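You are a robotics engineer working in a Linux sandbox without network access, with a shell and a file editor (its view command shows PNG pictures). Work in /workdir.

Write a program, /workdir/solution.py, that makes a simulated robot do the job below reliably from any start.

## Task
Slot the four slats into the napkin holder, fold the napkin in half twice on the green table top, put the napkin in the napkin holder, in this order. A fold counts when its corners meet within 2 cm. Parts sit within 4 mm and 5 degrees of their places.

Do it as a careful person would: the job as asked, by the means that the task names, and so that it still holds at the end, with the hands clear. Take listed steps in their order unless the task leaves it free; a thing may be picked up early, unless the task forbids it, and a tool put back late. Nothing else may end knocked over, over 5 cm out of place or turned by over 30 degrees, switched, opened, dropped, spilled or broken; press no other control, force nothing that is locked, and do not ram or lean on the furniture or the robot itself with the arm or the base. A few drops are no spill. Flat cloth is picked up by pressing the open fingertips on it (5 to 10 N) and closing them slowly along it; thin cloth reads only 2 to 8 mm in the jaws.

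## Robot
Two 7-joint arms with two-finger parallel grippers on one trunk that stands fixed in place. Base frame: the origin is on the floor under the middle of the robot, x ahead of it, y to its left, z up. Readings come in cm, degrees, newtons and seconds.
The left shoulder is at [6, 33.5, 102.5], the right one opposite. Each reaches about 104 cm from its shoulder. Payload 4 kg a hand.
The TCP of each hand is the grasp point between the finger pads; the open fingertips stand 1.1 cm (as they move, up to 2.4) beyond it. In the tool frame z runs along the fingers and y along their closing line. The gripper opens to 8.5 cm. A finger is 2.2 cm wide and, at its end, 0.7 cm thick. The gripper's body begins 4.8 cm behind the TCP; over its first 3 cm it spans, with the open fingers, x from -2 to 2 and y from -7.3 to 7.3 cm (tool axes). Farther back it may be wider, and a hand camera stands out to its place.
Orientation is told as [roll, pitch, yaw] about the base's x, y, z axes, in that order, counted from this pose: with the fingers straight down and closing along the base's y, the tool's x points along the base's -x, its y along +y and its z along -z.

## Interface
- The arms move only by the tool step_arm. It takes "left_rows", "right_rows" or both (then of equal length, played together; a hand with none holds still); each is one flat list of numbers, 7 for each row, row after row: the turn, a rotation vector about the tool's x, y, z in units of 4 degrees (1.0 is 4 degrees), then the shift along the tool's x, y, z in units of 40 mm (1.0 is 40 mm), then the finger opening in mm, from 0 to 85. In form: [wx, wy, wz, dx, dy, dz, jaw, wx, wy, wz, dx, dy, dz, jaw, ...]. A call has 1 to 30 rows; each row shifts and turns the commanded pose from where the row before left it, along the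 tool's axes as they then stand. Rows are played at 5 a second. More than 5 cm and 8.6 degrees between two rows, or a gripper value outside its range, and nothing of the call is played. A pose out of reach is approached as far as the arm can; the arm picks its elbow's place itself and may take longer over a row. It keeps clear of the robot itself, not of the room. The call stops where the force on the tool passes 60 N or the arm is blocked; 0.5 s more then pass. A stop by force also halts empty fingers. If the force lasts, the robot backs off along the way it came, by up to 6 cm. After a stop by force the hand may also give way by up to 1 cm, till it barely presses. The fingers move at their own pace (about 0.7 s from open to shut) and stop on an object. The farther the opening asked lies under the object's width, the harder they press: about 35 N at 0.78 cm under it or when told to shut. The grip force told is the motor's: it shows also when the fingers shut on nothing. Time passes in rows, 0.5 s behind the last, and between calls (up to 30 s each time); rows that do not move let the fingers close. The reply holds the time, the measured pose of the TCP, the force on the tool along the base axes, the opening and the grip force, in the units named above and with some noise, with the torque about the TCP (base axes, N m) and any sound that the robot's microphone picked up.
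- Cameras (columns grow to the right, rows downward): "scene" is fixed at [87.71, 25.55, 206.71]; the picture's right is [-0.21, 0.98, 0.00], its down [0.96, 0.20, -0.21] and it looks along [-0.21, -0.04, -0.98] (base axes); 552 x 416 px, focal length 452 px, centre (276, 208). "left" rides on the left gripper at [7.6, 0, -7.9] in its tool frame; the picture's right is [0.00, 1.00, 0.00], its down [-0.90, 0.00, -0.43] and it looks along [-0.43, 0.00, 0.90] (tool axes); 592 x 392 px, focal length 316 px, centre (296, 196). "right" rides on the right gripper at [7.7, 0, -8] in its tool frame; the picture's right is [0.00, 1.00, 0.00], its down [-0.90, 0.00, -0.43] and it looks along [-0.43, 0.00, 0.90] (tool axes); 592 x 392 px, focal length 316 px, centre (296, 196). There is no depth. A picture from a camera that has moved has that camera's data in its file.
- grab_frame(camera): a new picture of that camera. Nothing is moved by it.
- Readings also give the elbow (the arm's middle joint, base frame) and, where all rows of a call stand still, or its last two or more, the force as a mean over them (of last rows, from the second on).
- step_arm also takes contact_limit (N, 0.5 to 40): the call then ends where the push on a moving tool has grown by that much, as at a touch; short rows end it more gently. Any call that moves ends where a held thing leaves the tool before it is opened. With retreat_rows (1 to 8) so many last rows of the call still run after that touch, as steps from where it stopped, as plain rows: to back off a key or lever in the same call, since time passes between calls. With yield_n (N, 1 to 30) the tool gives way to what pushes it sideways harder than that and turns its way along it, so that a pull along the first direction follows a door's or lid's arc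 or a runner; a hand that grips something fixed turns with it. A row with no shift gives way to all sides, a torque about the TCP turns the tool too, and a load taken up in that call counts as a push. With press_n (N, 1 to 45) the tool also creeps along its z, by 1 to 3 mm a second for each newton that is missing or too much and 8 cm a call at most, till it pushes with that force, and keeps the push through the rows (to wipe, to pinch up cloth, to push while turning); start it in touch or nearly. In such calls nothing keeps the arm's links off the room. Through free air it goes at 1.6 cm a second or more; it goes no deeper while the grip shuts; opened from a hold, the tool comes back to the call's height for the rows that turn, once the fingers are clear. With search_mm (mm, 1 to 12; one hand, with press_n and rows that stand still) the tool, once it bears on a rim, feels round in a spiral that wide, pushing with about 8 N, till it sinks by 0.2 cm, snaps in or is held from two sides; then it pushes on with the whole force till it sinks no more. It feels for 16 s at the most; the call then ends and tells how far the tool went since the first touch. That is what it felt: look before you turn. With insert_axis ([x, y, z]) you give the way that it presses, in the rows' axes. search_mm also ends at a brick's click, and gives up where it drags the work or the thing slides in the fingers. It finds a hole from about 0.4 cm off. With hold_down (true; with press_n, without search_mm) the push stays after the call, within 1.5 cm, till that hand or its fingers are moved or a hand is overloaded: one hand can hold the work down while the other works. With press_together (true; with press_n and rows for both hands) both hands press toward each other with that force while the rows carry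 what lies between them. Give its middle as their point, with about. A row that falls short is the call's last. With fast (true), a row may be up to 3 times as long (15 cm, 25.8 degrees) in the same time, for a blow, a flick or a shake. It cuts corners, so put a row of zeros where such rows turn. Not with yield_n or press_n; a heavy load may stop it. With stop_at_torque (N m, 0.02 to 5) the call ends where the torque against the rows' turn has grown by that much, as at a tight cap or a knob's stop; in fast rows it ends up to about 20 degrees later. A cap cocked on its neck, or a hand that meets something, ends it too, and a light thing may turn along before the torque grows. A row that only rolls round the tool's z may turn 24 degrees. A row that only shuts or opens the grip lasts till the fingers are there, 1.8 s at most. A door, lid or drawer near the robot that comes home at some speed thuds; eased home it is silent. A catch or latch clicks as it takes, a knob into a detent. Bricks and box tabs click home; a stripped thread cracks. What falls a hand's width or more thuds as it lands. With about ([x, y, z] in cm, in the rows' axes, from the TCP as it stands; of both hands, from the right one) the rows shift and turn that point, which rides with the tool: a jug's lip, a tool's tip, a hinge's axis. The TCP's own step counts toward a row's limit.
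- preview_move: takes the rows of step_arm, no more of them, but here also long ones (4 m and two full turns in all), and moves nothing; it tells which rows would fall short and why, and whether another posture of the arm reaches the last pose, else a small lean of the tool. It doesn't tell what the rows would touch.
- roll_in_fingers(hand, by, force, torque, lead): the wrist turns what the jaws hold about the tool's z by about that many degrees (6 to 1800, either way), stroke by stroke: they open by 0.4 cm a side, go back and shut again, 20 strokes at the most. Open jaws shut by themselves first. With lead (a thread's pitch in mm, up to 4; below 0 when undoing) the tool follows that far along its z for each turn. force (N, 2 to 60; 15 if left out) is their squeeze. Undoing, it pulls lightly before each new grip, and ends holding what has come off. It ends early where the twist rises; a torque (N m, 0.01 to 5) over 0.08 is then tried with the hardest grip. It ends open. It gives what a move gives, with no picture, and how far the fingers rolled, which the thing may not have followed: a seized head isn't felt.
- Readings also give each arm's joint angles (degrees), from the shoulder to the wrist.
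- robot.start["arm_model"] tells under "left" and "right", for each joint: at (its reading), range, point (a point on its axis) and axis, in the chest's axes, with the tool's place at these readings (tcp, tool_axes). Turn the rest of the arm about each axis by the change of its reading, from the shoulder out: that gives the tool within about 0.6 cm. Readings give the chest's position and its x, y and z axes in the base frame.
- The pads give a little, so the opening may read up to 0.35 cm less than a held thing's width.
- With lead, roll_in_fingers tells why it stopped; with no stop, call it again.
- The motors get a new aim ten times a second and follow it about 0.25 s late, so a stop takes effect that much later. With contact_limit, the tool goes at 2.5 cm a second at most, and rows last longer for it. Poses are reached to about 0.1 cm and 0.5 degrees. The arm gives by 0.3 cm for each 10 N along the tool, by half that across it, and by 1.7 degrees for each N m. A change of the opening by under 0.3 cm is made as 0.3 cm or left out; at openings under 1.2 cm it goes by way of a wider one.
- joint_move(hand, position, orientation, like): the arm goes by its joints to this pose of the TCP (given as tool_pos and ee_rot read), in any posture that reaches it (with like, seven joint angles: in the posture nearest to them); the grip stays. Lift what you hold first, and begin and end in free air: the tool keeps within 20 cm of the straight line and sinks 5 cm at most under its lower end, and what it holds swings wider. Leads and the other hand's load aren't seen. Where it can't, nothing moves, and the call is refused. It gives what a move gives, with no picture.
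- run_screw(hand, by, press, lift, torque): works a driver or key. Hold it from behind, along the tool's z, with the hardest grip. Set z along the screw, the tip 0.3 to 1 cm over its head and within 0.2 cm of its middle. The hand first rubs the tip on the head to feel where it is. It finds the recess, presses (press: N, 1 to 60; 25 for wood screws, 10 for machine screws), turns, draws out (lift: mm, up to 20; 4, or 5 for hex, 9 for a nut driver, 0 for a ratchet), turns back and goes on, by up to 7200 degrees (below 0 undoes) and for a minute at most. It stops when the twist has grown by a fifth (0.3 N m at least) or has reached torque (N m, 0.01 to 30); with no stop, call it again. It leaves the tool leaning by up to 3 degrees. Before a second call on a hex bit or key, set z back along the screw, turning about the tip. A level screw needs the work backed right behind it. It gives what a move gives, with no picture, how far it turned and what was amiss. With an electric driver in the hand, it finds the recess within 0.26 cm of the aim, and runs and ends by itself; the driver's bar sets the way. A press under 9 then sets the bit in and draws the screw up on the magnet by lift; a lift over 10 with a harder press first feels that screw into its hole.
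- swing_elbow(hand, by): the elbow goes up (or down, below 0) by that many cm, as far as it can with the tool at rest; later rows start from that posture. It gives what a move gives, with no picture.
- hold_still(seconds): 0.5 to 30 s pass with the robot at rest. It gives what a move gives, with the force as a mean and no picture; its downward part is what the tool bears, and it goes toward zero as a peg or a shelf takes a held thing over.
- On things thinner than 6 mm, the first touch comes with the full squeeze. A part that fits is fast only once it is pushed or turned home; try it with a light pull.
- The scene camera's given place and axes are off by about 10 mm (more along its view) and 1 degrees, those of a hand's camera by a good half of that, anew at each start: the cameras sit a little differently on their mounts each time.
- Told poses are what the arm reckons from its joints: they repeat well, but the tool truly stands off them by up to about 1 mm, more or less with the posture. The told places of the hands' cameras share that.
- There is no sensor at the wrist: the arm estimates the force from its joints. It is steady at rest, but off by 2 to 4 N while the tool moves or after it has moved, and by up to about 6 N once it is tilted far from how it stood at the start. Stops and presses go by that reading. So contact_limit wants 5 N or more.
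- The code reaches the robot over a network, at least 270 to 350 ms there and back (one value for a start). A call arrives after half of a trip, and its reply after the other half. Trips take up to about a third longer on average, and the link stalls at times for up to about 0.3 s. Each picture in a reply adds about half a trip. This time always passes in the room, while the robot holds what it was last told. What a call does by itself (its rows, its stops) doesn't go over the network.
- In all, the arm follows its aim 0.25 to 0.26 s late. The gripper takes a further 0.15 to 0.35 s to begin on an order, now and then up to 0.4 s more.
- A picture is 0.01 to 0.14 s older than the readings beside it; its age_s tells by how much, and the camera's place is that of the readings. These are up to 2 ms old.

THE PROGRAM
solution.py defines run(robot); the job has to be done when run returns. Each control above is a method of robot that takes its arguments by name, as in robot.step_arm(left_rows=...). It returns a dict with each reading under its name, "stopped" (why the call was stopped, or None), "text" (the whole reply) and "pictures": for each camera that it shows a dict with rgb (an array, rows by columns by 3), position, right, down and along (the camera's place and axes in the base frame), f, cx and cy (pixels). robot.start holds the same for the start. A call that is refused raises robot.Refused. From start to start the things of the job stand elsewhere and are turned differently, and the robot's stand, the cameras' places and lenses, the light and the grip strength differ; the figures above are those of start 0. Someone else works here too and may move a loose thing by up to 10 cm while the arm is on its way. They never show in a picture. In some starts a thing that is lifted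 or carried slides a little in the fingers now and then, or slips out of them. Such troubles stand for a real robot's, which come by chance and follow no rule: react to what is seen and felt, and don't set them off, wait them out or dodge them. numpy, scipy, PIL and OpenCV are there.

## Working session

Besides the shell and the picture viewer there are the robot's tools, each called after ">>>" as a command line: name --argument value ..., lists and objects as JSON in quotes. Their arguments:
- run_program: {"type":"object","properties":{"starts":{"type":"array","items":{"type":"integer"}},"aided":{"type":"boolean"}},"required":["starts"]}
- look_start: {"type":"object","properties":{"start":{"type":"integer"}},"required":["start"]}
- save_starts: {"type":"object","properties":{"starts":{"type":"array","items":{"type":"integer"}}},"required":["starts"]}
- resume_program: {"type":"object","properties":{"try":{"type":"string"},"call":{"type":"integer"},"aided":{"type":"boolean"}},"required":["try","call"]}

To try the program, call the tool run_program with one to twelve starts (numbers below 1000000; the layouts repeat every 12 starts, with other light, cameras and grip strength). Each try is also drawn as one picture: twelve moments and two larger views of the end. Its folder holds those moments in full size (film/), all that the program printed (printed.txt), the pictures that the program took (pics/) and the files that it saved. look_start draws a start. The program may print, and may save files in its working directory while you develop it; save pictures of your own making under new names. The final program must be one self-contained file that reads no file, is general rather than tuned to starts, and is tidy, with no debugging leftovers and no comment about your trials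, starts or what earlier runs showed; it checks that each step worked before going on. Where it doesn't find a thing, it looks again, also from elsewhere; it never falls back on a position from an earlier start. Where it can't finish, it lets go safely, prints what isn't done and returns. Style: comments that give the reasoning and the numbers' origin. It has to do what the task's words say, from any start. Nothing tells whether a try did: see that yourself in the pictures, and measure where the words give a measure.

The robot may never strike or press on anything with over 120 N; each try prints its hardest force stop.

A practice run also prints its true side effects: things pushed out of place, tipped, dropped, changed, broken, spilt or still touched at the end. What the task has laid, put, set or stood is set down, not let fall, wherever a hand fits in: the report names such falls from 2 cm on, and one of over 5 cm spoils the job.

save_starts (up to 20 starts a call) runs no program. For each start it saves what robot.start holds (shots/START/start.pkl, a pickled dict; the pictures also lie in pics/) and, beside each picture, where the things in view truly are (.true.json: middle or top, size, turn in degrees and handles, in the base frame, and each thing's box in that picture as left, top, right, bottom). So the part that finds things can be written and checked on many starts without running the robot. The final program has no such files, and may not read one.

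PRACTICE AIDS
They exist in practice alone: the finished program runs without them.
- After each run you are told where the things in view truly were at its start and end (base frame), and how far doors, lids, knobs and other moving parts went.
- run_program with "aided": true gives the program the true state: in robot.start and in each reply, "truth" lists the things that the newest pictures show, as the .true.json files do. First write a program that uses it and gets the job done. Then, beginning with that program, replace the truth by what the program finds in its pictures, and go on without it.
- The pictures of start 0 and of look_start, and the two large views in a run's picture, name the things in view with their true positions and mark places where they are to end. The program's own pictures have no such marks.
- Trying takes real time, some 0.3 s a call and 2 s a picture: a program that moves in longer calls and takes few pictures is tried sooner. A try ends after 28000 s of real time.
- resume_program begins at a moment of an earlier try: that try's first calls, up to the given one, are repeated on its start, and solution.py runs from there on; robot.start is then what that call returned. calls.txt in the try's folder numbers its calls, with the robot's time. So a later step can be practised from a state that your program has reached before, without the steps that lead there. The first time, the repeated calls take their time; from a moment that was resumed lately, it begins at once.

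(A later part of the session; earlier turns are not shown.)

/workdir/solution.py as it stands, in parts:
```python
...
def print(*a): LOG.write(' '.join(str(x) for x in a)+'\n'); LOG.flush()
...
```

View /workdir/z.png

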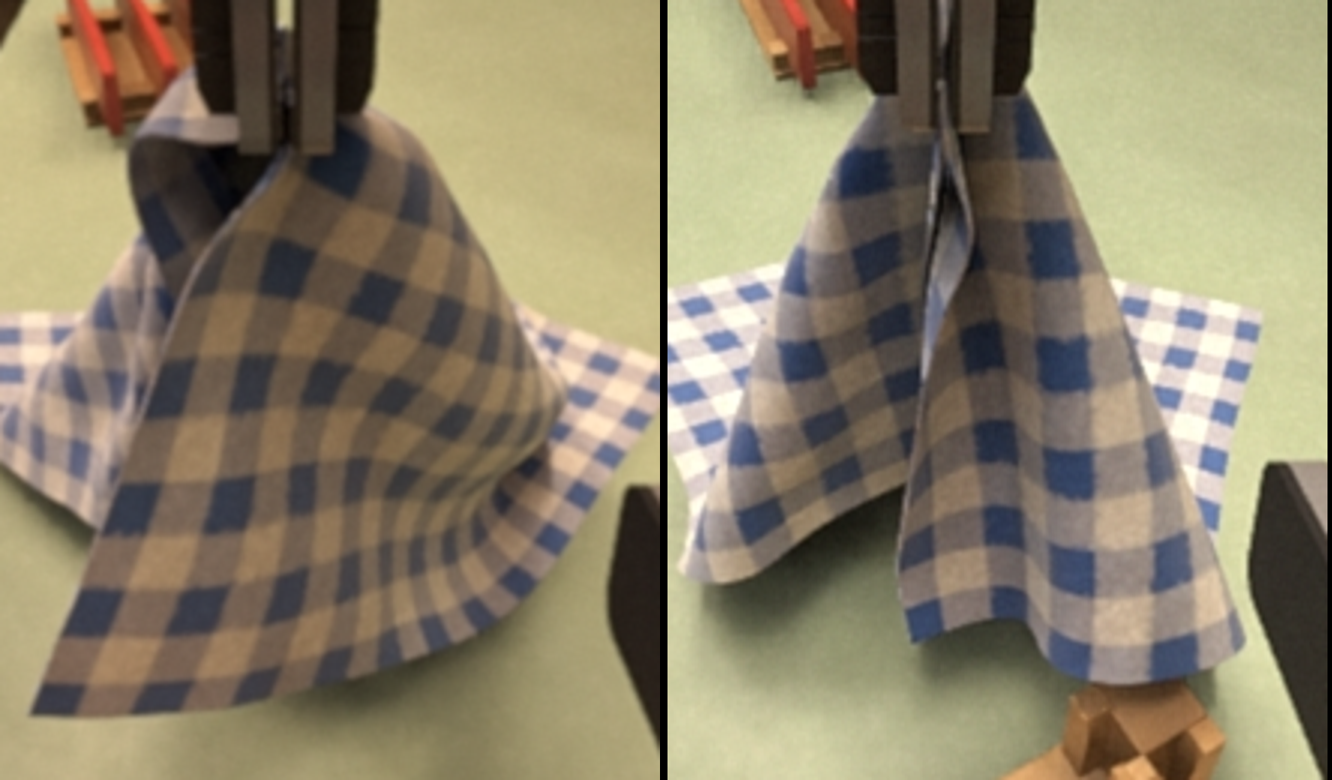

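```bash
cd /workdir && cat > dev/m1.py <<'EOF'
import math

import cv2
import numpy as np
from scipy.spatial.transform import Rotation as Rot

HANDS = ("left", "right")
UPPER_ARM, FOREARM, HAND_LENGTH = 42.08, 31.43, 30.95
FINGERS_DOWN = np.diag([1.0, -1.0, -1.0])


def unit(azimuth):
    a = math.radians(azimuth)
    return np.array([math.cos(a), math.sin(a), 0.0])


def azimuth_of(v):
    return math.degrees(math.atan2(v[1], v[0]))


def wrap(angle, period=360.0):
    return (angle + period / 2) % period - period / 2


def turn_z(angle):
    c, s = math.cos(math.radians(angle)), math.sin(math.radians(angle))
    return np.array([[c, -s, 0.0], [s, c, 0.0], [0.0, 0.0, 1.0]])


def turn_by(rotvec):
    return cv2.Rodrigues(np.radians(np.array(rotvec, float)))[0]


def rotvec_of(matrix):
    return Rot.from_matrix(matrix).as_rotvec(degrees=True)


def aim(heading, tilt=0.0):
    return turn_z(heading) @ turn_by([0.0, -tilt, 0.0]) @ FINGERS_DOWN


def split_axes(axes):
    d = axes[:, 2]
    lean = d[:2] / max(np.hypot(*d[:2]), 1e-9) * math.degrees(math.acos(np.clip(-d[2], -1, 1)))
    return np.r_[azimuth_of((turn_by([lean[1], -lean[0], 0]).T @ axes)[:, 0]), lean]


def join_axes(angles):
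    return turn_by([angles[2], -angles[1], 0]) @ turn_z(angles[0]) @ FINGERS_DOWN


def tip_reach(opening):
    return math.sqrt(5.75 ** 2 - (opening / 2 - 0.55) ** 2) - 3.3


def tip_offset(axes, opening=0.0):
    return axes @ [-1.1 * np.clip(axes[2, 0] / 0.1, -1, 1), 0.0, tip_reach(opening)]


class Arms:
    def __init__(self, robot):
        self.robot = robot
        self.reading = robot.start
        chest = np.array(robot.start["chest position"], float)
        self.shoulder = {h: chest + [6.0, s * 33.5, 0.0] for h, s in zip(HANDS, (1, -1))}
        self.jaw = {h: float(np.clip(robot.start[h + "_width"], 0, 8.5)) for h in HANDS}

    def pose(self, hand):
        r = self.reading
        axes = Rot.from_euler("xyz", r[hand + "_ee_rot"], degrees=True).as_matrix() @ np.diag([-1.0, 1.0, -1.0])
        return np.array(r[hand + "_tool_pos"], float), axes

    def width(self, hand):
        return self.reading[hand + "_width"]

    def force(self, hand):
        return np.array(self.reading[hand + "_contact_force"], float)

    def posture(self, hand, place, axes):
        d = axes[:, 2]
        span = np.asarray(place, float) - HAND_LENGTH * d - self.shoulder[hand]
        stretch = np.linalg.norm(span)
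        cosine = (stretch ** 2 + FOREARM ** 2 - UPPER_ARM ** 2) / (2 * stretch * FOREARM)
        slope = math.asin(span[2] / stretch) - math.acos(min(1.0, cosine))
        forearm = unit(azimuth_of(span)) * math.cos(slope) + [0, 0, math.sin(slope)]
        bend = math.degrees(math.acos(np.clip(forearm @ d, -1, 1)))
        outward = forearm - (forearm @ d) * d
        roll = math.degrees(math.atan2(-np.cross(d, outward) @ axes[:, 0], outward @ axes[:, 0]))
        return stretch, bend, roll, azimuth_of(span)

    def margin(self, hand, place, axes):
        stretch, bend, roll, _ = self.posture(hand, place, axes)
        return min(73.4 - stretch, stretch - 34, (116 - bend) / 3, (bend - 10) / 3, (170 - abs(roll)) / 5)

    def _angles(self, hand, place, axes):
        angles = split_axes(axes)
        _, _, roll, azimuth = self.posture(hand, place, axes)
        angles[0] = azimuth + roll + wrap(angles[0] - azimuth - roll)
        return angles

    def rows(self, ways, step=4.0, turn=8.0):
        state, out = {}, {h: [] for h in ways}
        for h in ways:
            place, axes = self.pose(h)
            state[h] = [place, axes, self._angles(h, place, axes), self.jaw[h]]
        for k in range(max(len(w) for w in ways.values())):
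            goals, count = {}, 1
            for h, way in ways.items():
                place, axes, angles, jaw = state[h]
                point = way[min(k, len(way) - 1)]
                goal = np.asarray(point[0], float), self._angles(h, point[0], point[1])
                goals[h] = goal + (point[2] if len(point) > 2 else jaw,)
                change = goal[1] - angles
                count = max(count, math.ceil(np.linalg.norm(goal[0] - place) / step - 0.02),
                            math.ceil((abs(change[0]) + np.hypot(*change[1:])) / turn - 0.02))
            for h, (goal, goal_angles, jaw) in goals.items():
                place, axes, angles, _ = state[h]
                for i in range(1, count + 1):
                    ahead = join_axes(angles + (goal_angles - angles) * i / count)
                    shift = axes.T @ (goal - place) / count
                    out[h].append([*rotvec_of(axes.T @ ahead) / 4, *shift / 4, jaw * 10])
                    axes = ahead
                state[h] = [goal, axes, goal_angles, jaw]
        return out

    def play(self, rows, **options):
        total = len(next(iter(rows.values())))
        for first in range(0, total, 30):
            part = {h: r[first:first + 30] for h, r in rows.items()}
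            self.reading = self.robot.step_arm(
                **{h + "_rows": [float(x) for row in r for x in row] for h, r in part.items()}, **options)
            for h, r in part.items():
                self.jaw[h] = r[-1][6] / 10
            if self.reading["stopped"] or "out of reach" in self.reading["text"]:
                return False
        return True

    def follow(self, ways, step=4.0, **options):
        return self.play(self.rows(ways, step), **options)

    def move(self, hand, *way, step=4.0, **options):
        return self.follow({hand: way}, step, **options)

    def grip(self, hands, *openings, **options):
        return self.play({h: [[0.0] * 6 + [w * 10] for w in openings] for h in hands}, **options)
EOF
cat > dev/dbg.py <<'EOF'
import pickle
LOG=open('log.txt','w')
def log(*a): LOG.write(' '.join(str(np.round(x,2).tolist()) if isinstance(x,(np.ndarray,np.floating,float)) else str(x) for x in a)+'\n'); LOG.flush()
LAY={(66.6,-10.3):0,(68.3,-7.4):1,(67.8,-7.4):2,(73.1,-8.2):3,(71.3,-13.0):4,(64.1,-9.2):5,(70.8,-8.5):6,(74.6,-11.8):7,(66.6,-6.0):8,(72.5,-11.8):9,(71.2,-7.2):10,(69.6,-6.3):11}
def thing(r,name,key='centre'): return [t for t in r['truth'] if t['name']==name and key in t]
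_play=Arms.play
def play(s,rows,**o):
    ok=_play(s,rows,**o)
    for l in s.reading['text'].split('\n'):
        if not l.startswith(('time','left_','right_','chest','left joints','right joints')): log('     >',s.reading['time'],l)
    return ok
Arms.play=play
def show(b,tag,hs=HANDS):
    L=b.reading
    log(tag,'t',L['time'],*[f"| {h[0]} {L[h+'_tool_pos']} {split_axes(b.pose(h)[1]).round(1).tolist()} F{L[h+'_contact_force']} w{L[h+'_width']} g{L[h+'_gripper_force']}" for h in hs])
def grab(b,c): return b.robot.grab_frame(camera=c)
def nap(b,tag='',cam='scene'):
    n=thing(grab(b,cam),'napkin')
    if not n: log('  no napkin'); return
    n=n[0]; C=np.array(n['own_corners'])
    D=np.linalg.norm(C[:,None]-C[None],axis=2)
    log('   napkin',tag,n['own_corners'],'top',n['top_z'],'open',n['lies_open'],'D',np.sort(D[np.triu_indices(4,1)]).round(1).tolist()); return C
EOF
cat > dev/c3.py <<'EOF'
def lin(a,b,n): return [np.array(a,float)+(np.array(b,float)-np.array(a,float))*t for t in np.linspace(0,1,n+1)[1:]]
def pinch(b,G,R,W,F=8):
    b.follow({h:[(G[h]-tip_offset(R[h],W)+[0,0,2],R[h],W)] for h in G},3)
    b.follow({h:[(G[h]-tip_offset(R[h],W)+[0,0,.25],R[h],W)] for h in G},1)
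    b.grip(G,*[W]*5,press_n=F); show(b,'pressed',G)
    b.grip(G,*np.linspace(W,0,int(W/.6)+1)[1:],0,0,press_n=F); show(b,'closed',G)
    p={h:b.pose(h) for h in G}
    b.follow({h:[(p[h][0]+[0,0,1.2],p[h][1])] for h in G},.4)
class Pair:
    def __init__(s,b,G,R):
        s.b=b; s.c=(G['left']+G['right'])/2; s.arm={h:G[h]-s.c for h in HANDS}; s.R=dict(R)
    def poses(s,k):
        T=turn_z(k[3]); L=turn_by([k[5],-k[4],0])
        return {h:(k[:3]+T@s.arm[h]-L@T@tip_offset(s.R[h]),L@T@s.R[h]) for h in HANDS}
    def go(s,keys):
        P=[s.poses(np.array(k,float)) for k in keys]
        log('   margins',[round(min(s.b.margin(h,*p[h]) for p in P),1) for h in HANDS])
        return s.b.follow({h:[p[h] for p in P] for h in HANDS})
def release(b,w=2.0):
    b.grip(HANDS,w)
    b.follow({h:[(b.pose(h)[0]-b.pose(h)[1][:,2]*2+[0,0,2],b.pose(h)[1]),(b.pose(h)[0]+[0,0,14],b.pose(h)[1],5)] for h in HANDS},1.5)
def lay(P,start,d,run,flat,end=.5):
    "start: key; descend over run-flat, then drag"
    keys=[]; start=np.array(start,float)
    for x in np.linspace(0,run,int(run)+1)[1:]:
        k=start.copy(); k[:2]+=np.array(d)*x; k[2]=74.1+end+(start[2]-74.1-end)*max(0,1-x/(run-flat)); keys.append(k)
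    P.go(keys)
def best_pinch(b,h,g,head,lo,hi=36,skews=(0,5,10,15,20,25)):
    for sk in skews:
        for t in range(lo,hi+1,2):
            for sg in (1,-1):
                R=aim(head+sg*sk,t)
                if min(b.margin(h,g-tip_offset(R)+[0,0,z],R) for z in (0,12))>1: return R
EOF
cat dev/m1.py dev/dbg.py dev/c3.py > solution.py; cat >> solution.py <<'EOF'
def run(robot):
    b=Arms(robot)
    Hd=thing(robot.start,'napkin holder')[0]
    L=LAY[tuple(Hd['centre'][:2])]
    W,W2,lean,flat={5:(4.5,4.5,20,3),6:(4.5,5.5,35,3),9:(5,5,20,6),3:(5.5,4.5,35,0),4:(4.5,5,25,3),2:(5,4,25,3)}[L]
    log('variant',L,W,W2,lean,flat)
    C=np.array(thing(robot.start,'napkin')[0]['own_corners']); c=C.mean(0)
    def corner(sx,sy): return C[np.argmax((C-c)@[sx,sy,0])]
    SY={'left':1,'right':-1}
    G={};R={}
    for h in HANDS:
        G[h]=(corner(1,SY[h])+corner(-1,SY[h]))/2+[0,-SY[h]*1.8,0]
        R[h]=best_pinch(b,h,G[h],-90*SY[h],10); log(h,split_axes(R[h]))
    b.follow({h:[([50,SY[h]*20+25,98],aim(-90*SY[h],10)),(G[h]-tip_offset(R[h],W)+[0,0,10],R[h],W)] for h in HANDS})
    pinch(b,G,R,W)
    d=G['left']-G['right']; phi=azimuth_of(d)
    P=Pair(b,G,R); c=P.c
    P.go(lin([*c[:2],75.5,0,0,0],[*c[:2],83,0,0,0],8)); 
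    R0=dict(R); R1={h:aim(phi+(180 if h=='left' else 0),np.hypot(*split_axes(R[h])[1:])) for h in HANDS}
    b.follow({h:[(G[h]+[0,0,9]-tip_offset(R1[h]),R1[h])] for h in HANDS}) if False else None
    st=[77,25,91.1,90-phi,lean,0]
    P.go(lin([*c[:2],83,0,0,0],[*c[:2],91.1,0,lean/2,0],8)+lin([*c[:2],91.1,0,lean/2,0],st,6)); show(b,'hang1'); nap(b,'hang1','left')
    lay(P,st,[-1,0],22,flat); show(b,'down1'); nap(b,'down1','left')
    release(b); C=nap(b,'fold1','left'); grab(b,'right')
    ym=C[:,1].mean(); xf=C[:,0].mean()
    G={'left':np.array([xf-2,ym,74.1]),'right':np.array([xf-15.3+1.8,ym,74.1])}
    R={'left':aim(0,0),'right':aim(0,40)}
    b.follow({'left':[(G['left']+[0,12,16],R['left'],W2)],'right':[(G['right']+[0,-8,12],R['right'],W2)]})
    b.follow({h:[(G[h]+[0,0,8],R[h])] for h in HANDS})
    pinch(b,G,R,W2)
    P=Pair(b,G,R); c=P.c
    top=[*c[:2],91.1,0,0,0]
    P.go(lin([*c[:2],75.5,0,0,0],top,15)); show(b,'hang2'); nap(b,'hang2','right')
    mid=[64,25,91.1,90,0,0]; st=[77,25,91.1,90,lean,0]
    P.go(lin(top,mid,14)+lin(mid,st,10)); show(b,'turned'); nap(b,'turned','right')
    lay(P,st,[-1,0],22,flat); show(b,'down2'); nap(b,'down2','right')
    release(b); C=nap(b,'fold2','right'); grab(b,'left'); grab(b,'scene')
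EOF
python3 - <<'EOF'
import pickle,sys
sys.path.insert(0,'/workdir/dev')
exec(open('/workdir/dev/m1.py').read())
class Rb: start=pickle.load(open('/workdir/shots/0/start.pkl','rb'))
b=Arms(Rb)
for h in HANDS: print(b.posture(h,*b.pose(h)), b._angles(h,*b.pose(h)))
print(b.posture('left',[70.19,39.14,88.7],aim(-90,10)),'expect q6 80 q7 102')
print(b.posture('right',[70,10.6,88.7],aim(90,32)),'expect q6 72 q7 74')
print(aim(0,30)[:,2],split_axes(aim(20,30)),np.allclose(join_axes(split_axes(aim(20,30))),aim(20,30)),[tip_reach(w) for w in (0,2,4,8.5)])
EOF
```

```text
(np.float64(57.614788032240476), 85.02667662016802, 149.47405292571904, 30.525947074280964) [180.   0.   0.]
(np.float64(59.33498630656285), 86.26116848821495, 133.30316924476742, 46.696830755232604) [180.   0.   0.]
(np.float64(67.23756960519634), 78.45240329303071, -101.91783609112044, 9.7366059182713) expect q6 80 q7 102
(np.float64(70.84428186032137), 71.09512314857619, 73.95126113238291, 23.40280925250221) expect q6 72 q7 74
[ 0.5        0.        -0.8660254] [20.         28.19077862 10.2606043 ] True [2.4236352085016737, 2.4323642591866053, 2.2641710972974227, 1.101420225336363]
```

>>> run_program --starts '[5,6,9,3,4,2]' --aided true

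```text
start 5: the program ran to its end; ended at 89 s after 35 calls; force stops 0; side effects: none; picture: runs/008_start5/film.png
truly, at the start (base frame, cm): napkin holder middle [64.1, -9.2, 76.1], turned 2.0 degrees; side slat middle [57.2, 52.8, 76.6], turned -73.0 degrees; side slat middle [60.4, 53.8, 76.6], turned -73.0 degrees; side slat middle [63.7, 54.8, 76.6], turned -73.0 degrees; side slat middle [66.9, 55.8, 76.6], turned -73.0 degrees; napkin middle [70.3, 24.9, 74.0], its own corners [[53.8, 41.9, 74.1], [53.6, 9.5, 74.1], [85.9, 8.6, 74.1], [86.2, 41.0, 74.1]], 100% lying open; green table top top [79.8, 25.0, 74.0], turned -90.0 degrees; napkin holder top [64.1, -9.2, 75.0], turned 2.0 degrees; slotted block middle [62.1, 54.3, 74.9], turned -73.0 degrees
truly, at the end (base frame, cm): napkin holder middle [64.1, -9.2, 76.1], turned 2.0 degrees; side slat middle [57.2, 52.8, 76.6], turned -73.0 degrees; side slat middle [60.4, 53.8, 76.6], turned -73.0 degrees; side slat middle [63.7, 54.8, 76.6], turned -73.0 degrees; side slat middle [66.9, 55.8, 76.6], turned -73.0 degrees; napkin middle [61.5, 25.4, 74.5], its own corners [[67.9, 31.4, 74.2], [71.3, 30.3, 74.1], [71.5, 33.8, 74.1], [67.7, 32.6, 74.1]], 30% lying open; green table top top [79.8, 25.0, 74.0], turned -90.0 degrees; napkin holder top [64.1, -9.2, 75.0], turned 2.0 degrees; slotted block middle [62.1, 54.3, 74.9], turned -73.0 degrees

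start 6: the program ran to its end; ended at 158 s after 44 calls; force stops 0; side effects: none; picture: runs/008_start6/film.png
truly, at the start (base frame, cm): napkin holder middle [70.8, -8.5, 76.1], turned 118.0 degrees; side slat middle [59.0, 52.8, 76.6], turned -70.0 degrees; side slat middle [62.2, 54.0, 76.6], turned -70.0 degrees; side slat middle [65.4, 55.1, 76.6], turned -70.0 degrees; side slat middle [68.6, 56.3, 76.6], turned -70.0 degrees; napkin middle [70.3, 24.9, 74.0], its own corners [[53.8, 41.9, 74.1], [53.6, 9.5, 74.1], [85.9, 8.6, 74.1], [86.2, 41.0, 74.1]], 100% lying open; green table top top [79.8, 25.0, 74.0], turned -90.0 degrees; napkin holder top [70.8, -8.5, 75.0], turned 118.0 degrees; slotted block middle [63.8, 54.5, 74.9], turned -70.0 degrees
truly, at the end (base frame, cm): napkin holder middle [70.8, -8.5, 76.1], turned 118.0 degrees; side slat middle [59.0, 52.8, 76.6], turned -70.0 degrees; side slat middle [62.2, 54.0, 76.6], turned -70.0 degrees; side slat middle [65.4, 55.1, 76.6], turned -70.0 degrees; side slat middle [68.6, 56.3, 76.6], turned -70.0 degrees; napkin middle [61.0, 30.4, 75.9], its own corners [[63.1, 36.3, 74.1], [63.3, 35.8, 74.5], [70.1, 29.6, 74.1], [71.4, 30.7, 74.1]], 18% lying open; green table top top [79.8, 25.0, 74.0], turned -90.0 degrees; napkin holder top [70.8, -8.5, 75.0], turned 118.0 degrees; slotted block middle [63.8, 54.5, 74.9], turned -70.0 degrees

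start 9: the program ran to its end; ended at 89 s after 35 calls; force stops 0; side effects: none; picture: runs/008_start9/film.png
truly, at the start (base frame, cm): napkin holder middle [72.5, -11.8, 76.1], turned -162.0 degrees; side slat middle [57.8, 57.2, 76.6], turned -74.0 degrees; side slat middle [61.1, 58.1, 76.6], turned -74.0 degrees; side slat middle [64.4, 59.1, 76.6], turned -74.0 degrees; side slat middle [67.6, 60.0, 76.6], turned -74.0 degrees; napkin middle [70.3, 25.0, 74.0], its own corners [[53.8, 41.9, 74.1], [53.6, 9.5, 74.1], [85.9, 8.7, 74.1], [86.1, 41.0, 74.1]], 100% lying open; green table top top [79.8, 25.0, 74.0], turned -90.0 degrees; napkin holder top [72.5, -11.8, 75.0], turned -162.0 degrees; slotted block middle [62.7, 58.6, 74.9], turned -74.0 degrees
truly, at the end (base frame, cm): napkin holder middle [72.5, -11.8, 76.1], turned -162.0 degrees; side slat middle [57.8, 57.2, 76.6], turned -74.0 degrees; side slat middle [61.1, 58.1, 76.6], turned -74.0 degrees; side slat middle [64.4, 59.1, 76.6], turned -74.0 degrees; side slat middle [67.6, 60.0, 76.6], turned -74.0 degrees; napkin middle [59.7, 26.5, 74.7], its own corners [[65.7, 35.7, 74.1], [68.6, 33.3, 74.1], [68.1, 34.3, 74.1], [60.9, 35.3, 74.1]], 27% lying open; green table top top [79.8, 25.0, 74.0], turned -90.0 degrees; napkin holder top [72.5, -11.8, 75.0], turned -162.0 degrees; slotted block middle [62.7, 58.6, 74.9], turned -74.0 degrees

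start 3: the program ran to its end; ended at 104 s after 37 calls; force stops 0; side effects: none; picture: runs/008_start3/film.png
truly, at the start (base frame, cm): napkin holder middle [73.1, -8.2, 76.1], turned 153.0 degrees; side slat middle [64.3, 61.3, 76.6], turned -123.0 degrees; side slat middle [67.1, 59.5, 76.6], turned -123.0 degrees; side slat middle [70.0, 57.6, 76.6], turned -123.0 degrees; side slat middle [72.9, 55.8, 76.6], turned -123.0 degrees; napkin middle [70.3, 25.0, 74.0], its own corners [[53.8, 41.9, 74.1], [53.6, 9.5, 74.1], [85.9, 8.7, 74.1], [86.1, 41.0, 74.1]], 100% lying open; green table top top [79.8, 25.0, 74.0], turned -90.0 degrees; napkin holder top [73.1, -8.2, 75.0], turned 153.0 degrees
truly, at the end (base frame, cm): napkin holder middle [73.1, -8.2, 76.1], turned 153.0 degrees; side slat middle [64.3, 61.3, 76.6], turned -123.0 degrees; side slat middle [67.1, 59.5, 76.6], turned -123.0 degrees; side slat middle [70.0, 57.6, 76.6], turned -123.0 degrees; side slat middle [72.9, 55.8, 76.6], turned -123.0 degrees; napkin middle [67.3, 32.6, 76.4], its own corners [[63.2, 37.1, 74.1], [69.0, 26.8, 74.1], [74.8, 32.8, 74.1], [61.2, 37.2, 74.1]], 19% lying open; green table top top [79.8, 25.0, 74.0], turned -90.0 degrees; napkin holder top [73.1, -8.2, 75.0], turned 153.0 degrees; slotted block middle [68.6, 58.6, 74.9], turned -123.0 degrees

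start 4: the program ran to its end; ended at 102 s after 38 calls; force stops 0; side effects: none; picture: runs/008_start4/film.png
truly, at the start (base frame, cm): napkin holder middle [71.3, -13.0, 76.1], turned -146.0 degrees; side slat middle [58.3, 53.5, 76.6], turned -100.0 degrees; side slat middle [61.7, 52.9, 76.6], turned -100.0 degrees; side slat middle [65.0, 52.3, 76.6], turned -100.0 degrees; side slat middle [68.4, 51.7, 76.6], turned -100.0 degrees; napkin middle [74.4, 24.7, 74.0], its own corners [[56.8, 40.4, 74.1], [58.9, 8.2, 74.1], [91.1, 9.6, 74.1], [89.1, 41.8, 74.1]], 100% lying open; green table top top [79.8, 25.0, 74.0], turned -90.0 degrees; napkin holder top [71.3, -13.0, 75.0], turned -146.0 degrees; slotted block middle [63.3, 52.6, 74.9], turned -100.0 degrees
truly, at the end (base frame, cm): napkin holder middle [71.3, -13.0, 76.1], turned -146.0 degrees; side slat middle [58.3, 53.5, 76.6], turned -100.0 degrees; side slat middle [61.7, 52.9, 76.6], turned -100.0 degrees; side slat middle [65.0, 52.3, 76.6], turned -100.0 degrees; side slat middle [68.4, 51.7, 76.6], turned -100.0 degrees; napkin middle [56.3, 24.7, 74.9], its own corners [[53.4, 40.3, 74.4], [51.1, 10.9, 74.1], [55.1, 8.8, 74.1], [58.1, 39.7, 74.1]], 23% lying open; green table top top [79.8, 25.0, 74.0], turned -90.0 degrees; napkin holder top [71.3, -13.0, 75.0], turned -146.0 degrees; slotted block middle [63.3, 52.6, 74.9], turned -100.0 degrees

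start 2: the program ran to its end; ended at 108 s after 38 calls; force stops 0; side effects: none; picture: runs/008_start2/film.png
truly, at the start (base frame, cm): napkin holder middle [67.8, -7.4, 76.1], turned 89.0 degrees; side slat middle [63.6, 58.1, 76.6], turned -122.0 degrees; side slat middle [66.5, 56.3, 76.6], turned -122.0 degrees; side slat middle [69.4, 54.5, 76.6], turned -122.0 degrees; side slat middle [72.3, 52.7, 76.6], turned -122.0 degrees; napkin middle [76.3, 25.7, 74.0], its own corners [[60.6, 43.4, 74.1], [58.9, 11.1, 74.1], [91.1, 8.8, 74.1], [92.9, 41.1, 74.1]], 100% lying open; green table top top [79.8, 25.0, 74.0], turned -90.0 degrees; napkin holder top [67.8, -7.4, 75.0], turned 89.0 degrees; slotted block middle [68.0, 55.4, 74.9], turned -122.0 degrees
truly, at the end (base frame, cm): napkin holder middle [67.8, -7.4, 76.1], turned 89.0 degrees; side slat middle [63.6, 58.1, 76.6], turned -122.0 degrees; side slat middle [66.5, 56.3, 76.6], turned -122.0 degrees; side slat middle [69.4, 54.5, 76.6], turned -122.0 degrees; side slat middle [72.3, 52.7, 76.6], turned -122.0 degrees; napkin middle [66.7, 34.4, 76.6], its own corners [[64.9, 27.7, 74.2], [71.4, 27.1, 74.2], [69.2, 26.1, 74.3], [65.6, 29.4, 74.1]], 18% lying open; green table top top [79.8, 25.0, 74.0], turned -90.0 degrees; napkin holder top [67.8, -7.4, 75.0], turned 89.0 degrees; slotted block middle [68.0, 55.4, 74.9], turned -122.0 degrees
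```

```bash
cd /workdir; cat > dev/sum.sh <<'EOF'
for d in /workdir/runs/$1*; do echo == $d; grep -h "variant\|napkin\|>" $d/log.txt | sed 's/\[\[.*\]\] top/top/' | cut -c1-${2:-170}; grep closed $d/log.txt | grep -o "w[0-9.]* g" | tr '\n' ' '; echo; done
EOF
bash dev/sum.sh 008
```

```text
== /workdir/runs/008_start2
variant 2 5 4 25 3
   napkin hang1 top 92.9 open 0.15 D [4.0, 6.6, 28.9, 32.1, 32.3, 35.8]
   napkin down1 top 81.0 open 0.26 D [3.9, 11.8, 26.9, 27.7, 30.6, 31.5]
   napkin fold1 top 77.1 open 0.28 D [3.7, 10.1, 27.9, 30.1, 31.4, 33.8]
   napkin hang2 top 92.7 open 0.13 D [4.5, 4.7, 5.0, 5.6, 6.0, 7.4]
     > 99.7 right hand out of reach, approached as far as the arm can: row 24 (row 24: joint 7 at its end (1 is at the shoulder); short by 0.9 cm and 3.0 degrees)
   napkin turned top 92.6 open 0.11 D [2.1, 2.5, 4.0, 4.9, 5.1, 6.2]
     > 101.4 right hand out of reach, approached as far as the arm can: row 1 (row 1: joint 7 at its end (1 is at the shoulder); short by 3.0 cm and 6.0 degrees)
   napkin down2 top 92.6 open 0.11 D [1.9, 2.3, 3.6, 4.8, 4.9, 5.6]
     > 105.9 right hand out of reach, approached as far as the arm can: row 4 (row 4: joint 7 at its end (1 is at the shoulder); short by 1.0 cm and 0.0 degrees)
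   napkin fold2 top 81.4 open 0.18 D [1.8, 2.4, 4.6, 4.9, 6.2, 6.5]
w0.23 g w0.2 g w0.59 g w0.0 g 
== /workdir/runs/008_start3
variant 3 5.5 4.5 35 0
   napkin hang1 top 92.5 open 0.13 D [1.7, 3.9, 31.9, 31.9, 32.3, 32.4]
     > 50.1 stopped in row 13 (right hand): the held thing left the tool; the commanded pose is now the measured one
   napkin down1 top 83.0 open 0.23 D [1.1, 3.0, 23.1, 23.4, 24.0, 24.3]
   napkin fold1 top 79.6 open 0.27 D [1.0, 3.1, 23.3, 23.6, 24.1, 24.4]
   napkin hang2 top 93.1 open 0.17 D [1.5, 7.4, 12.1, 12.5, 14.2, 14.2]
     > 96.8 right hand out of reach, approached as far as the arm can: row 23 (row 23: joint 7 at its end (1 is at the shoulder); short by 0.3 cm and 2.0 degrees)
   napkin turned top 93.1 open 0.13 D [1.9, 10.2, 10.5, 12.0, 12.2, 13.0]
     > 98.5 right hand out of reach, approached as far as the arm can: row 1 (row 1: joint 7 at its end (1 is at the shoulder); short by 1.7 cm and 5.0 degrees)
   napkin down2 top 93.1 open 0.14 D [1.9, 9.9, 10.1, 11.9, 12.5, 13.5]
     > 102.5 right hand out of reach, approached as far as the arm can: row 4 (row 4: joint 7 at its end (1 is at the shoulder); short by 0.8 cm and 0.0 degrees)
   napkin fold2 top 81.1 open 0.19 D [2.0, 8.3, 11.8, 12.4, 13.0, 14.3]
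w0.16 g w0.72 g w0.88 g w0.0 g 
== /workdir/runs/008_start4
variant 4 4.5 5 25 3
   napkin hang1 top 92.7 open 0.09 D [0.7, 1.2, 30.8, 31.4, 31.7, 32.3]
     > 53.0 right hand out of reach, approached as far as the arm can: row 19 (row 19: joint 2, 7 at its end (1 is at the shoulder); short by 0.5 cm and 0.0 degrees)
   napkin down1 top 78.3 open 0.2 D [2.8, 4.4, 29.7, 29.9, 31.0, 31.1]
   napkin fold1 top 77.0 open 0.23 D [4.6, 4.6, 29.9, 30.0, 31.2, 32.0]
   napkin hang2 top 77.0 open 0.23 D [4.5, 4.7, 29.5, 29.6, 31.0, 31.5]
     > 93.7 right hand out of reach, approached as far as the arm can: row 24 (row 24: joint 7 at its end (1 is at the shoulder); short by 0.9 cm and 3.0 degrees)
   napkin turned top 77.0 open 0.23 D [4.5, 4.7, 29.5, 29.6, 31.0, 31.5]
     > 95.7 right hand out of reach, approached as far as the arm can: row 1 (row 1: joint 7 at its end (1 is at the shoulder); short by 2.9 cm and 6.0 degrees)
   napkin down2 top 77.0 open 0.23 D [4.5, 4.7, 29.5, 29.6, 31.0, 31.5]
     > 99.9 right hand out of reach, approached as far as the arm can: row 4 (row 4: joint 7 at its end (1 is at the shoulder); short by 0.8 cm and 0.0 degrees)
   napkin fold2 top 77.0 open 0.23 D [4.5, 4.7, 29.5, 29.6, 31.0, 31.5]
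w0.2 g w0.15 g w0.0 g w0.0 g 
== /workdir/runs/008_start5
variant 5 4.5 4.5 20 3
   napkin hang1 top 92.6 open 0.14 D [2.5, 4.1, 27.5, 27.8, 31.3, 31.5]
   napkin down1 top 76.2 open 0.52 D [1.8, 8.1, 25.0, 25.1, 32.1, 32.2]
   napkin fold1 top 76.4 open 0.52 D [2.1, 8.2, 25.0, 25.0, 32.1, 32.4]
   napkin hang2 top 93.3 open 0.1 D [1.3, 2.8, 3.4, 3.4, 3.7, 4.5]
   napkin turned top 93.0 open 0.09 D [1.6, 3.3, 3.5, 3.7, 3.7, 4.8]
   napkin down2 top 77.2 open 0.29 D [1.2, 3.5, 3.6, 3.9, 4.2, 4.3]
   napkin fold2 top 77.3 open 0.3 D [1.2, 3.5, 3.6, 4.0, 4.3, 4.3]
w0.2 g w0.2 g w0.28 g w0.64 g 
== /workdir/runs/008_start6
variant 6 4.5 5.5 35 3
   napkin hang1 top 92.2 open 0.13 D [1.2, 3.9, 30.9, 32.0, 32.0, 33.1]
   napkin down1 top 78.1 open 0.38 D [3.3, 12.0, 29.6, 30.4, 30.4, 32.3]
   napkin fold1 top 77.7 open 0.41 D [5.4, 12.9, 29.5, 30.6, 30.7, 33.8]
   napkin hang2 top 94.0 open 0.15 D [1.6, 4.9, 7.3, 7.7, 8.3, 8.6]
   napkin turned top 92.8 open 0.19 D [3.1, 6.1, 8.1, 10.1, 13.7, 15.6]
   napkin down2 top 79.6 open 0.16 D [1.1, 1.7, 9.2, 9.6, 9.7, 10.0]
   napkin fold2 top 79.8 open 0.18 D [0.7, 1.7, 9.2, 9.6, 9.7, 10.0]
w0.2 g w0.48 g w0.59 g w0.0 g 
== /workdir/runs/008_start9
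variant 9 5 5 20 6
   napkin hang1 top 92.7 open 0.15 D [3.6, 4.2, 29.7, 31.8, 32.3, 34.6]
   napkin down1 top 76.3 open 0.49 D [1.7, 1.8, 30.6, 32.2, 32.3, 33.9]
   napkin fold1 top 76.6 open 0.5 D [1.7, 1.8, 30.7, 32.2, 32.4, 33.9]
   napkin hang2 top 93.6 open 0.11 D [2.2, 3.0, 3.2, 3.4, 4.6, 4.7]
   napkin turned top 93.4 open 0.08 D [1.8, 2.0, 2.8, 2.9, 3.1, 3.4]
   napkin down2 top 77.0 open 0.25 D [1.0, 2.6, 3.5, 4.6, 6.9, 7.5]
   napkin fold2 top 77.4 open 0.27 D [1.1, 2.8, 3.8, 4.8, 7.3, 8.0]
w0.48 g w0.17 g w0.28 g w0.2 g 
```

```bash
cd /workdir && ls -la . dev runs && cat dev/m1.py
```

```text
.:
total 8448
drwxr-xr-x  7 agent agent    4096 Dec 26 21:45 .
drwxr-xr-x 22 root  root     4096 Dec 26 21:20 ..
drwxr-xr-x  2 agent agent    4096 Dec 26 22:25 dev
-rw-r--r--  1 agent agent 3695634 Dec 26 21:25 m_hand.png
-rw-r--r--  1 agent agent 4128212 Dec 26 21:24 m_scene.png
drwxr-xr-x  2 agent agent    4096 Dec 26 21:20 pics
drwxr-xr-x 26 agent agent    4096 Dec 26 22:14 runs
drwxr-xr-x 14 agent agent    4096 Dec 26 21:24 shots
-rw-r--r--  1 agent agent   10896 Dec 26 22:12 solution.py
drwxr-xr-x  3 agent agent    4096 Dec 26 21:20 start0
-rw-r--r--  1 agent agent  781837 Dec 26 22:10 z.png

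dev:
total 60
drwxr-xr-x 2 agent agent 4096 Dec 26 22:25 .
drwxr-xr-x 7 agent agent 4096 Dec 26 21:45 ..
-rw-r--r-- 1 agent agent 1588 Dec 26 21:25 base0.py
-rw-r--r-- 1 agent agent 4458 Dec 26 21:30 base1.py
-rw-r--r-- 1 agent agent 1789 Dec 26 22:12 c3.py
-rw-r--r-- 1 agent agent 1344 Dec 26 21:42 cloth1.py
-rw-r--r-- 1 agent agent 1583 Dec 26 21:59 cloth2.py
-rw-r--r-- 1 agent agent 1345 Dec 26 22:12 dbg.py
-rw-r--r-- 1 agent agent 5640 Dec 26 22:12 m1.py
-rw-r--r-- 1 agent agent 1118 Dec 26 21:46 mm.py
-rw-r--r-- 1 agent agent  925 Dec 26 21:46 mont.py
-rw-r--r-- 1 agent agent  872 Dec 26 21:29 reach.py
-rw-r--r-- 1 agent agent  206 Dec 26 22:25 sum.sh

runs:
total 104
drwxr-xr-x 26 agent agent 4096 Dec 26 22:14 .
drwxr-xr-x  7 agent agent 4096 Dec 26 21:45 ..
drwxr-xr-x  4 agent agent 4096 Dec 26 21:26 002_start0
drwxr-xr-x  4 agent agent 4096 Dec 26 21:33 003_start5
drwxr-xr-x  4 agent agent 4096 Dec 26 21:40 004_start5
drwxr-xr-x  4 agent agent 4096 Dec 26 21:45 005_start5
drwxr-xr-x  4 agent agent 4096 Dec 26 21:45 005_start6
drwxr-xr-x  4 agent agent 4096 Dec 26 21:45 005_start9
drwxr-xr-x  4 agent agent 4096 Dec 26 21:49 006_start3
drwxr-xr-x  4 agent agent 4096 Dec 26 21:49 006_start5
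drwxr-xr-x  4 agent agent 4096 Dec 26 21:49 006_start6
drwxr-xr-x  4 agent agent 4096 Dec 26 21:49 006_start9
drwxr-xr-x  4 agent agent 4096 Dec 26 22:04 007_start0
drwxr-xr-x  4 agent agent 4096 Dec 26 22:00 007_start10
drwxr-xr-x  4 agent agent 4096 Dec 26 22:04 007_start11
drwxr-xr-x  4 agent agent 4096 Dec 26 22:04 007_start3
drwxr-xr-x  4 agent agent 4096 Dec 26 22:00 007_start4
drwxr-xr-x  4 agent agent 4096 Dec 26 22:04 007_start5
drwxr-xr-x  4 agent agent 4096 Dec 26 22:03 007_start6
drwxr-xr-x  4 agent agent 4096 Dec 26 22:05 007_start9
drwxr-xr-x  4 agent agent 4096 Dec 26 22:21 008_start2
drwxr-xr-x  4 agent agent 4096 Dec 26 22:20 008_start3
drwxr-xr-x  4 agent agent 4096 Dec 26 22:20 008_start4
drwxr-xr-x  4 agent agent 4096 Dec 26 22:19 008_start5
drwxr-xr-x  4 agent agent 4096 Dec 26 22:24 008_start6
drwxr-xr-x  4 agent agent 4096 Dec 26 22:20 008_start9
import math

import cv2
import numpy as np
from scipy.spatial.transform import Rotation as Rot

HANDS = ("left", "right")
UPPER_ARM, FOREARM, HAND_LENGTH = 42.08, 31.43, 30.95
FINGERS_DOWN = np.diag([1.0, -1.0, -1.0])


def unit(azimuth):
    a = math.radians(azimuth)
    return np.array([math.cos(a), math.sin(a), 0.0])


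def azimuth_of(v):
    return math.degrees(math.atan2(v[1], v[0]))


def wrap(angle, period=360.0):
    return (angle + period / 2) % period - period / 2


def turn_z(angle):
    c, s = math.cos(math.radians(angle)), math.sin(math.radians(angle))
    return np.array([[c, -s, 0.0], [s, c, 0.0], [0.0, 0.0, 1.0]])


def turn_by(rotvec):
    return cv2.Rodrigues(np.radians(np.array(rotvec, float)))[0]


def rotvec_of(matrix):
    return Rot.from_matrix(matrix).as_rotvec(degrees=True)


def aim(heading, tilt=0.0):
    return turn_z(heading) @ turn_by([0.0, -tilt, 0.0]) @ FINGERS_DOWN


def split_axes(axes):
    d = axes[:, 2]
    lean = d[:2] / max(np.hypot(*d[:2]), 1e-9) * math.degrees(math.acos(np.clip(-d[2], -1, 1)))
    return np.r_[azimuth_of((turn_by([lean[1], -lean[0], 0]).T @ axes)[:, 0]), lean]


def join_axes(angles):
    return turn_by([angles[2], -angles[1], 0]) @ turn_z(angles[0]) @ FINGERS_DOWN


def tip_reach(opening):
    return math.sqrt(5.75 ** 2 - (opening / 2 - 0.55) ** 2) - 3.3


def tip_offset(axes, opening=0.0):
    return axes @ [-1.1 * np.clip(axes[2, 0] / 0.1, -1, 1), 0.0, tip_reach(opening)]


class Arms:
    def __init__(self, robot):
        self.robot = robot
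        self.reading = robot.start
        chest = np.array(robot.start["chest position"], float)
        self.shoulder = {h: chest + [6.0, s * 33.5, 0.0] for h, s in zip(HANDS, (1, -1))}
        self.jaw = {h: float(np.clip(robot.start[h + "_width"], 0, 8.5)) for h in HANDS}

    def pose(self, hand):
        r = self.reading
        axes = Rot.from_euler("xyz", r[hand + "_ee_rot"], degrees=True).as_matrix() @ np.diag([-1.0, 1.0, -1.0])
        return np.array(r[hand + "_tool_pos"], float), axes

    def width(self, hand):
        return self.reading[hand + "_width"]

    def force(self, hand):
        return np.array(self.reading[hand + "_contact_force"], float)

    def posture(self, hand, place, axes):
        d = axes[:, 2]
        span = np.asarray(place, float) - HAND_LENGTH * d - self.shoulder[hand]
        stretch = np.linalg.norm(span)
        cosine = (stretch ** 2 + FOREARM ** 2 - UPPER_ARM ** 2) / (2 * stretch * FOREARM)
        slope = math.asin(span[2] / stretch) - math.acos(min(1.0, cosine))
        forearm = unit(azimuth_of(span)) * math.cos(slope) + [0, 0, math.sin(slope)]
        bend = math.degrees(math.acos(np.clip(forearm @ d, -1, 1)))
        outward = forearm - (forearm @ d) * d
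        roll = math.degrees(math.atan2(-np.cross(d, outward) @ axes[:, 0], outward @ axes[:, 0]))
        return stretch, bend, roll, azimuth_of(span)

    def margin(self, hand, place, axes):
        stretch, bend, roll, _ = self.posture(hand, place, axes)
        return min(73.4 - stretch, stretch - 34, (116 - bend) / 3, (bend - 10) / 3, (170 - abs(roll)) / 5)

    def _angles(self, hand, place, axes):
        angles = split_axes(axes)
        _, _, roll, azimuth = self.posture(hand, place, axes)
        angles[0] = azimuth + roll + wrap(angles[0] - azimuth - roll)
        return angles

    def rows(self, ways, step=4.0, turn=8.0):
        state, out = {}, {h: [] for h in ways}
        for h in ways:
            place, axes = self.pose(h)
            state[h] = [place, axes, self._angles(h, place, axes), self.jaw[h]]
        for k in range(max(len(w) for w in ways.values())):
            goals, count = {}, 1
            for h, way in ways.items():
                place, axes, angles, jaw = state[h]
                point = way[min(k, len(way) - 1)]
                goal = np.asarray(point[0], float), self._angles(h, point[0], point[1])
                goals[h] = goal + (point[2] if len(point) > 2 else jaw,)
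                change = goal[1] - angles
                count = max(count, math.ceil(np.linalg.norm(goal[0] - place) / step - 0.02),
                            math.ceil((abs(change[0]) + np.hypot(*change[1:])) / turn - 0.02))
            for h, (goal, goal_angles, jaw) in goals.items():
                place, axes, angles, _ = state[h]
                for i in range(1, count + 1):
                    ahead = join_axes(angles + (goal_angles - angles) * i / count)
                    shift = axes.T @ (goal - place) / count
                    out[h].append([*rotvec_of(axes.T @ ahead) / 4, *shift / 4, jaw * 10])
                    axes = ahead
                state[h] = [goal, axes, goal_angles, jaw]
        return out

    def play(self, rows, **options):
        total = len(next(iter(rows.values())))
        for first in range(0, total, 30):
            part = {h: r[first:first + 30] for h, r in rows.items()}
            self.reading = self.robot.step_arm(
                **{h + "_rows": [float(x) for row in r for x in row] for h, r in part.items()}, **options)
            for h, r in part.items():
                self.jaw[h] = r[-1][6] / 10
            if self.reading["stopped"] or "out of reach" in self.reading["text"]:
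                return False
        return True

    def follow(self, ways, step=4.0, **options):
        return self.play(self.rows(ways, step), **options)

    def move(self, hand, *way, step=4.0, **options):
        return self.follow({hand: way}, step, **options)

    def grip(self, hands, *openings, **options):
        return self.play({h: [[0.0] * 6 + [w * 10] for w in openings] for h in hands}, **options)
```

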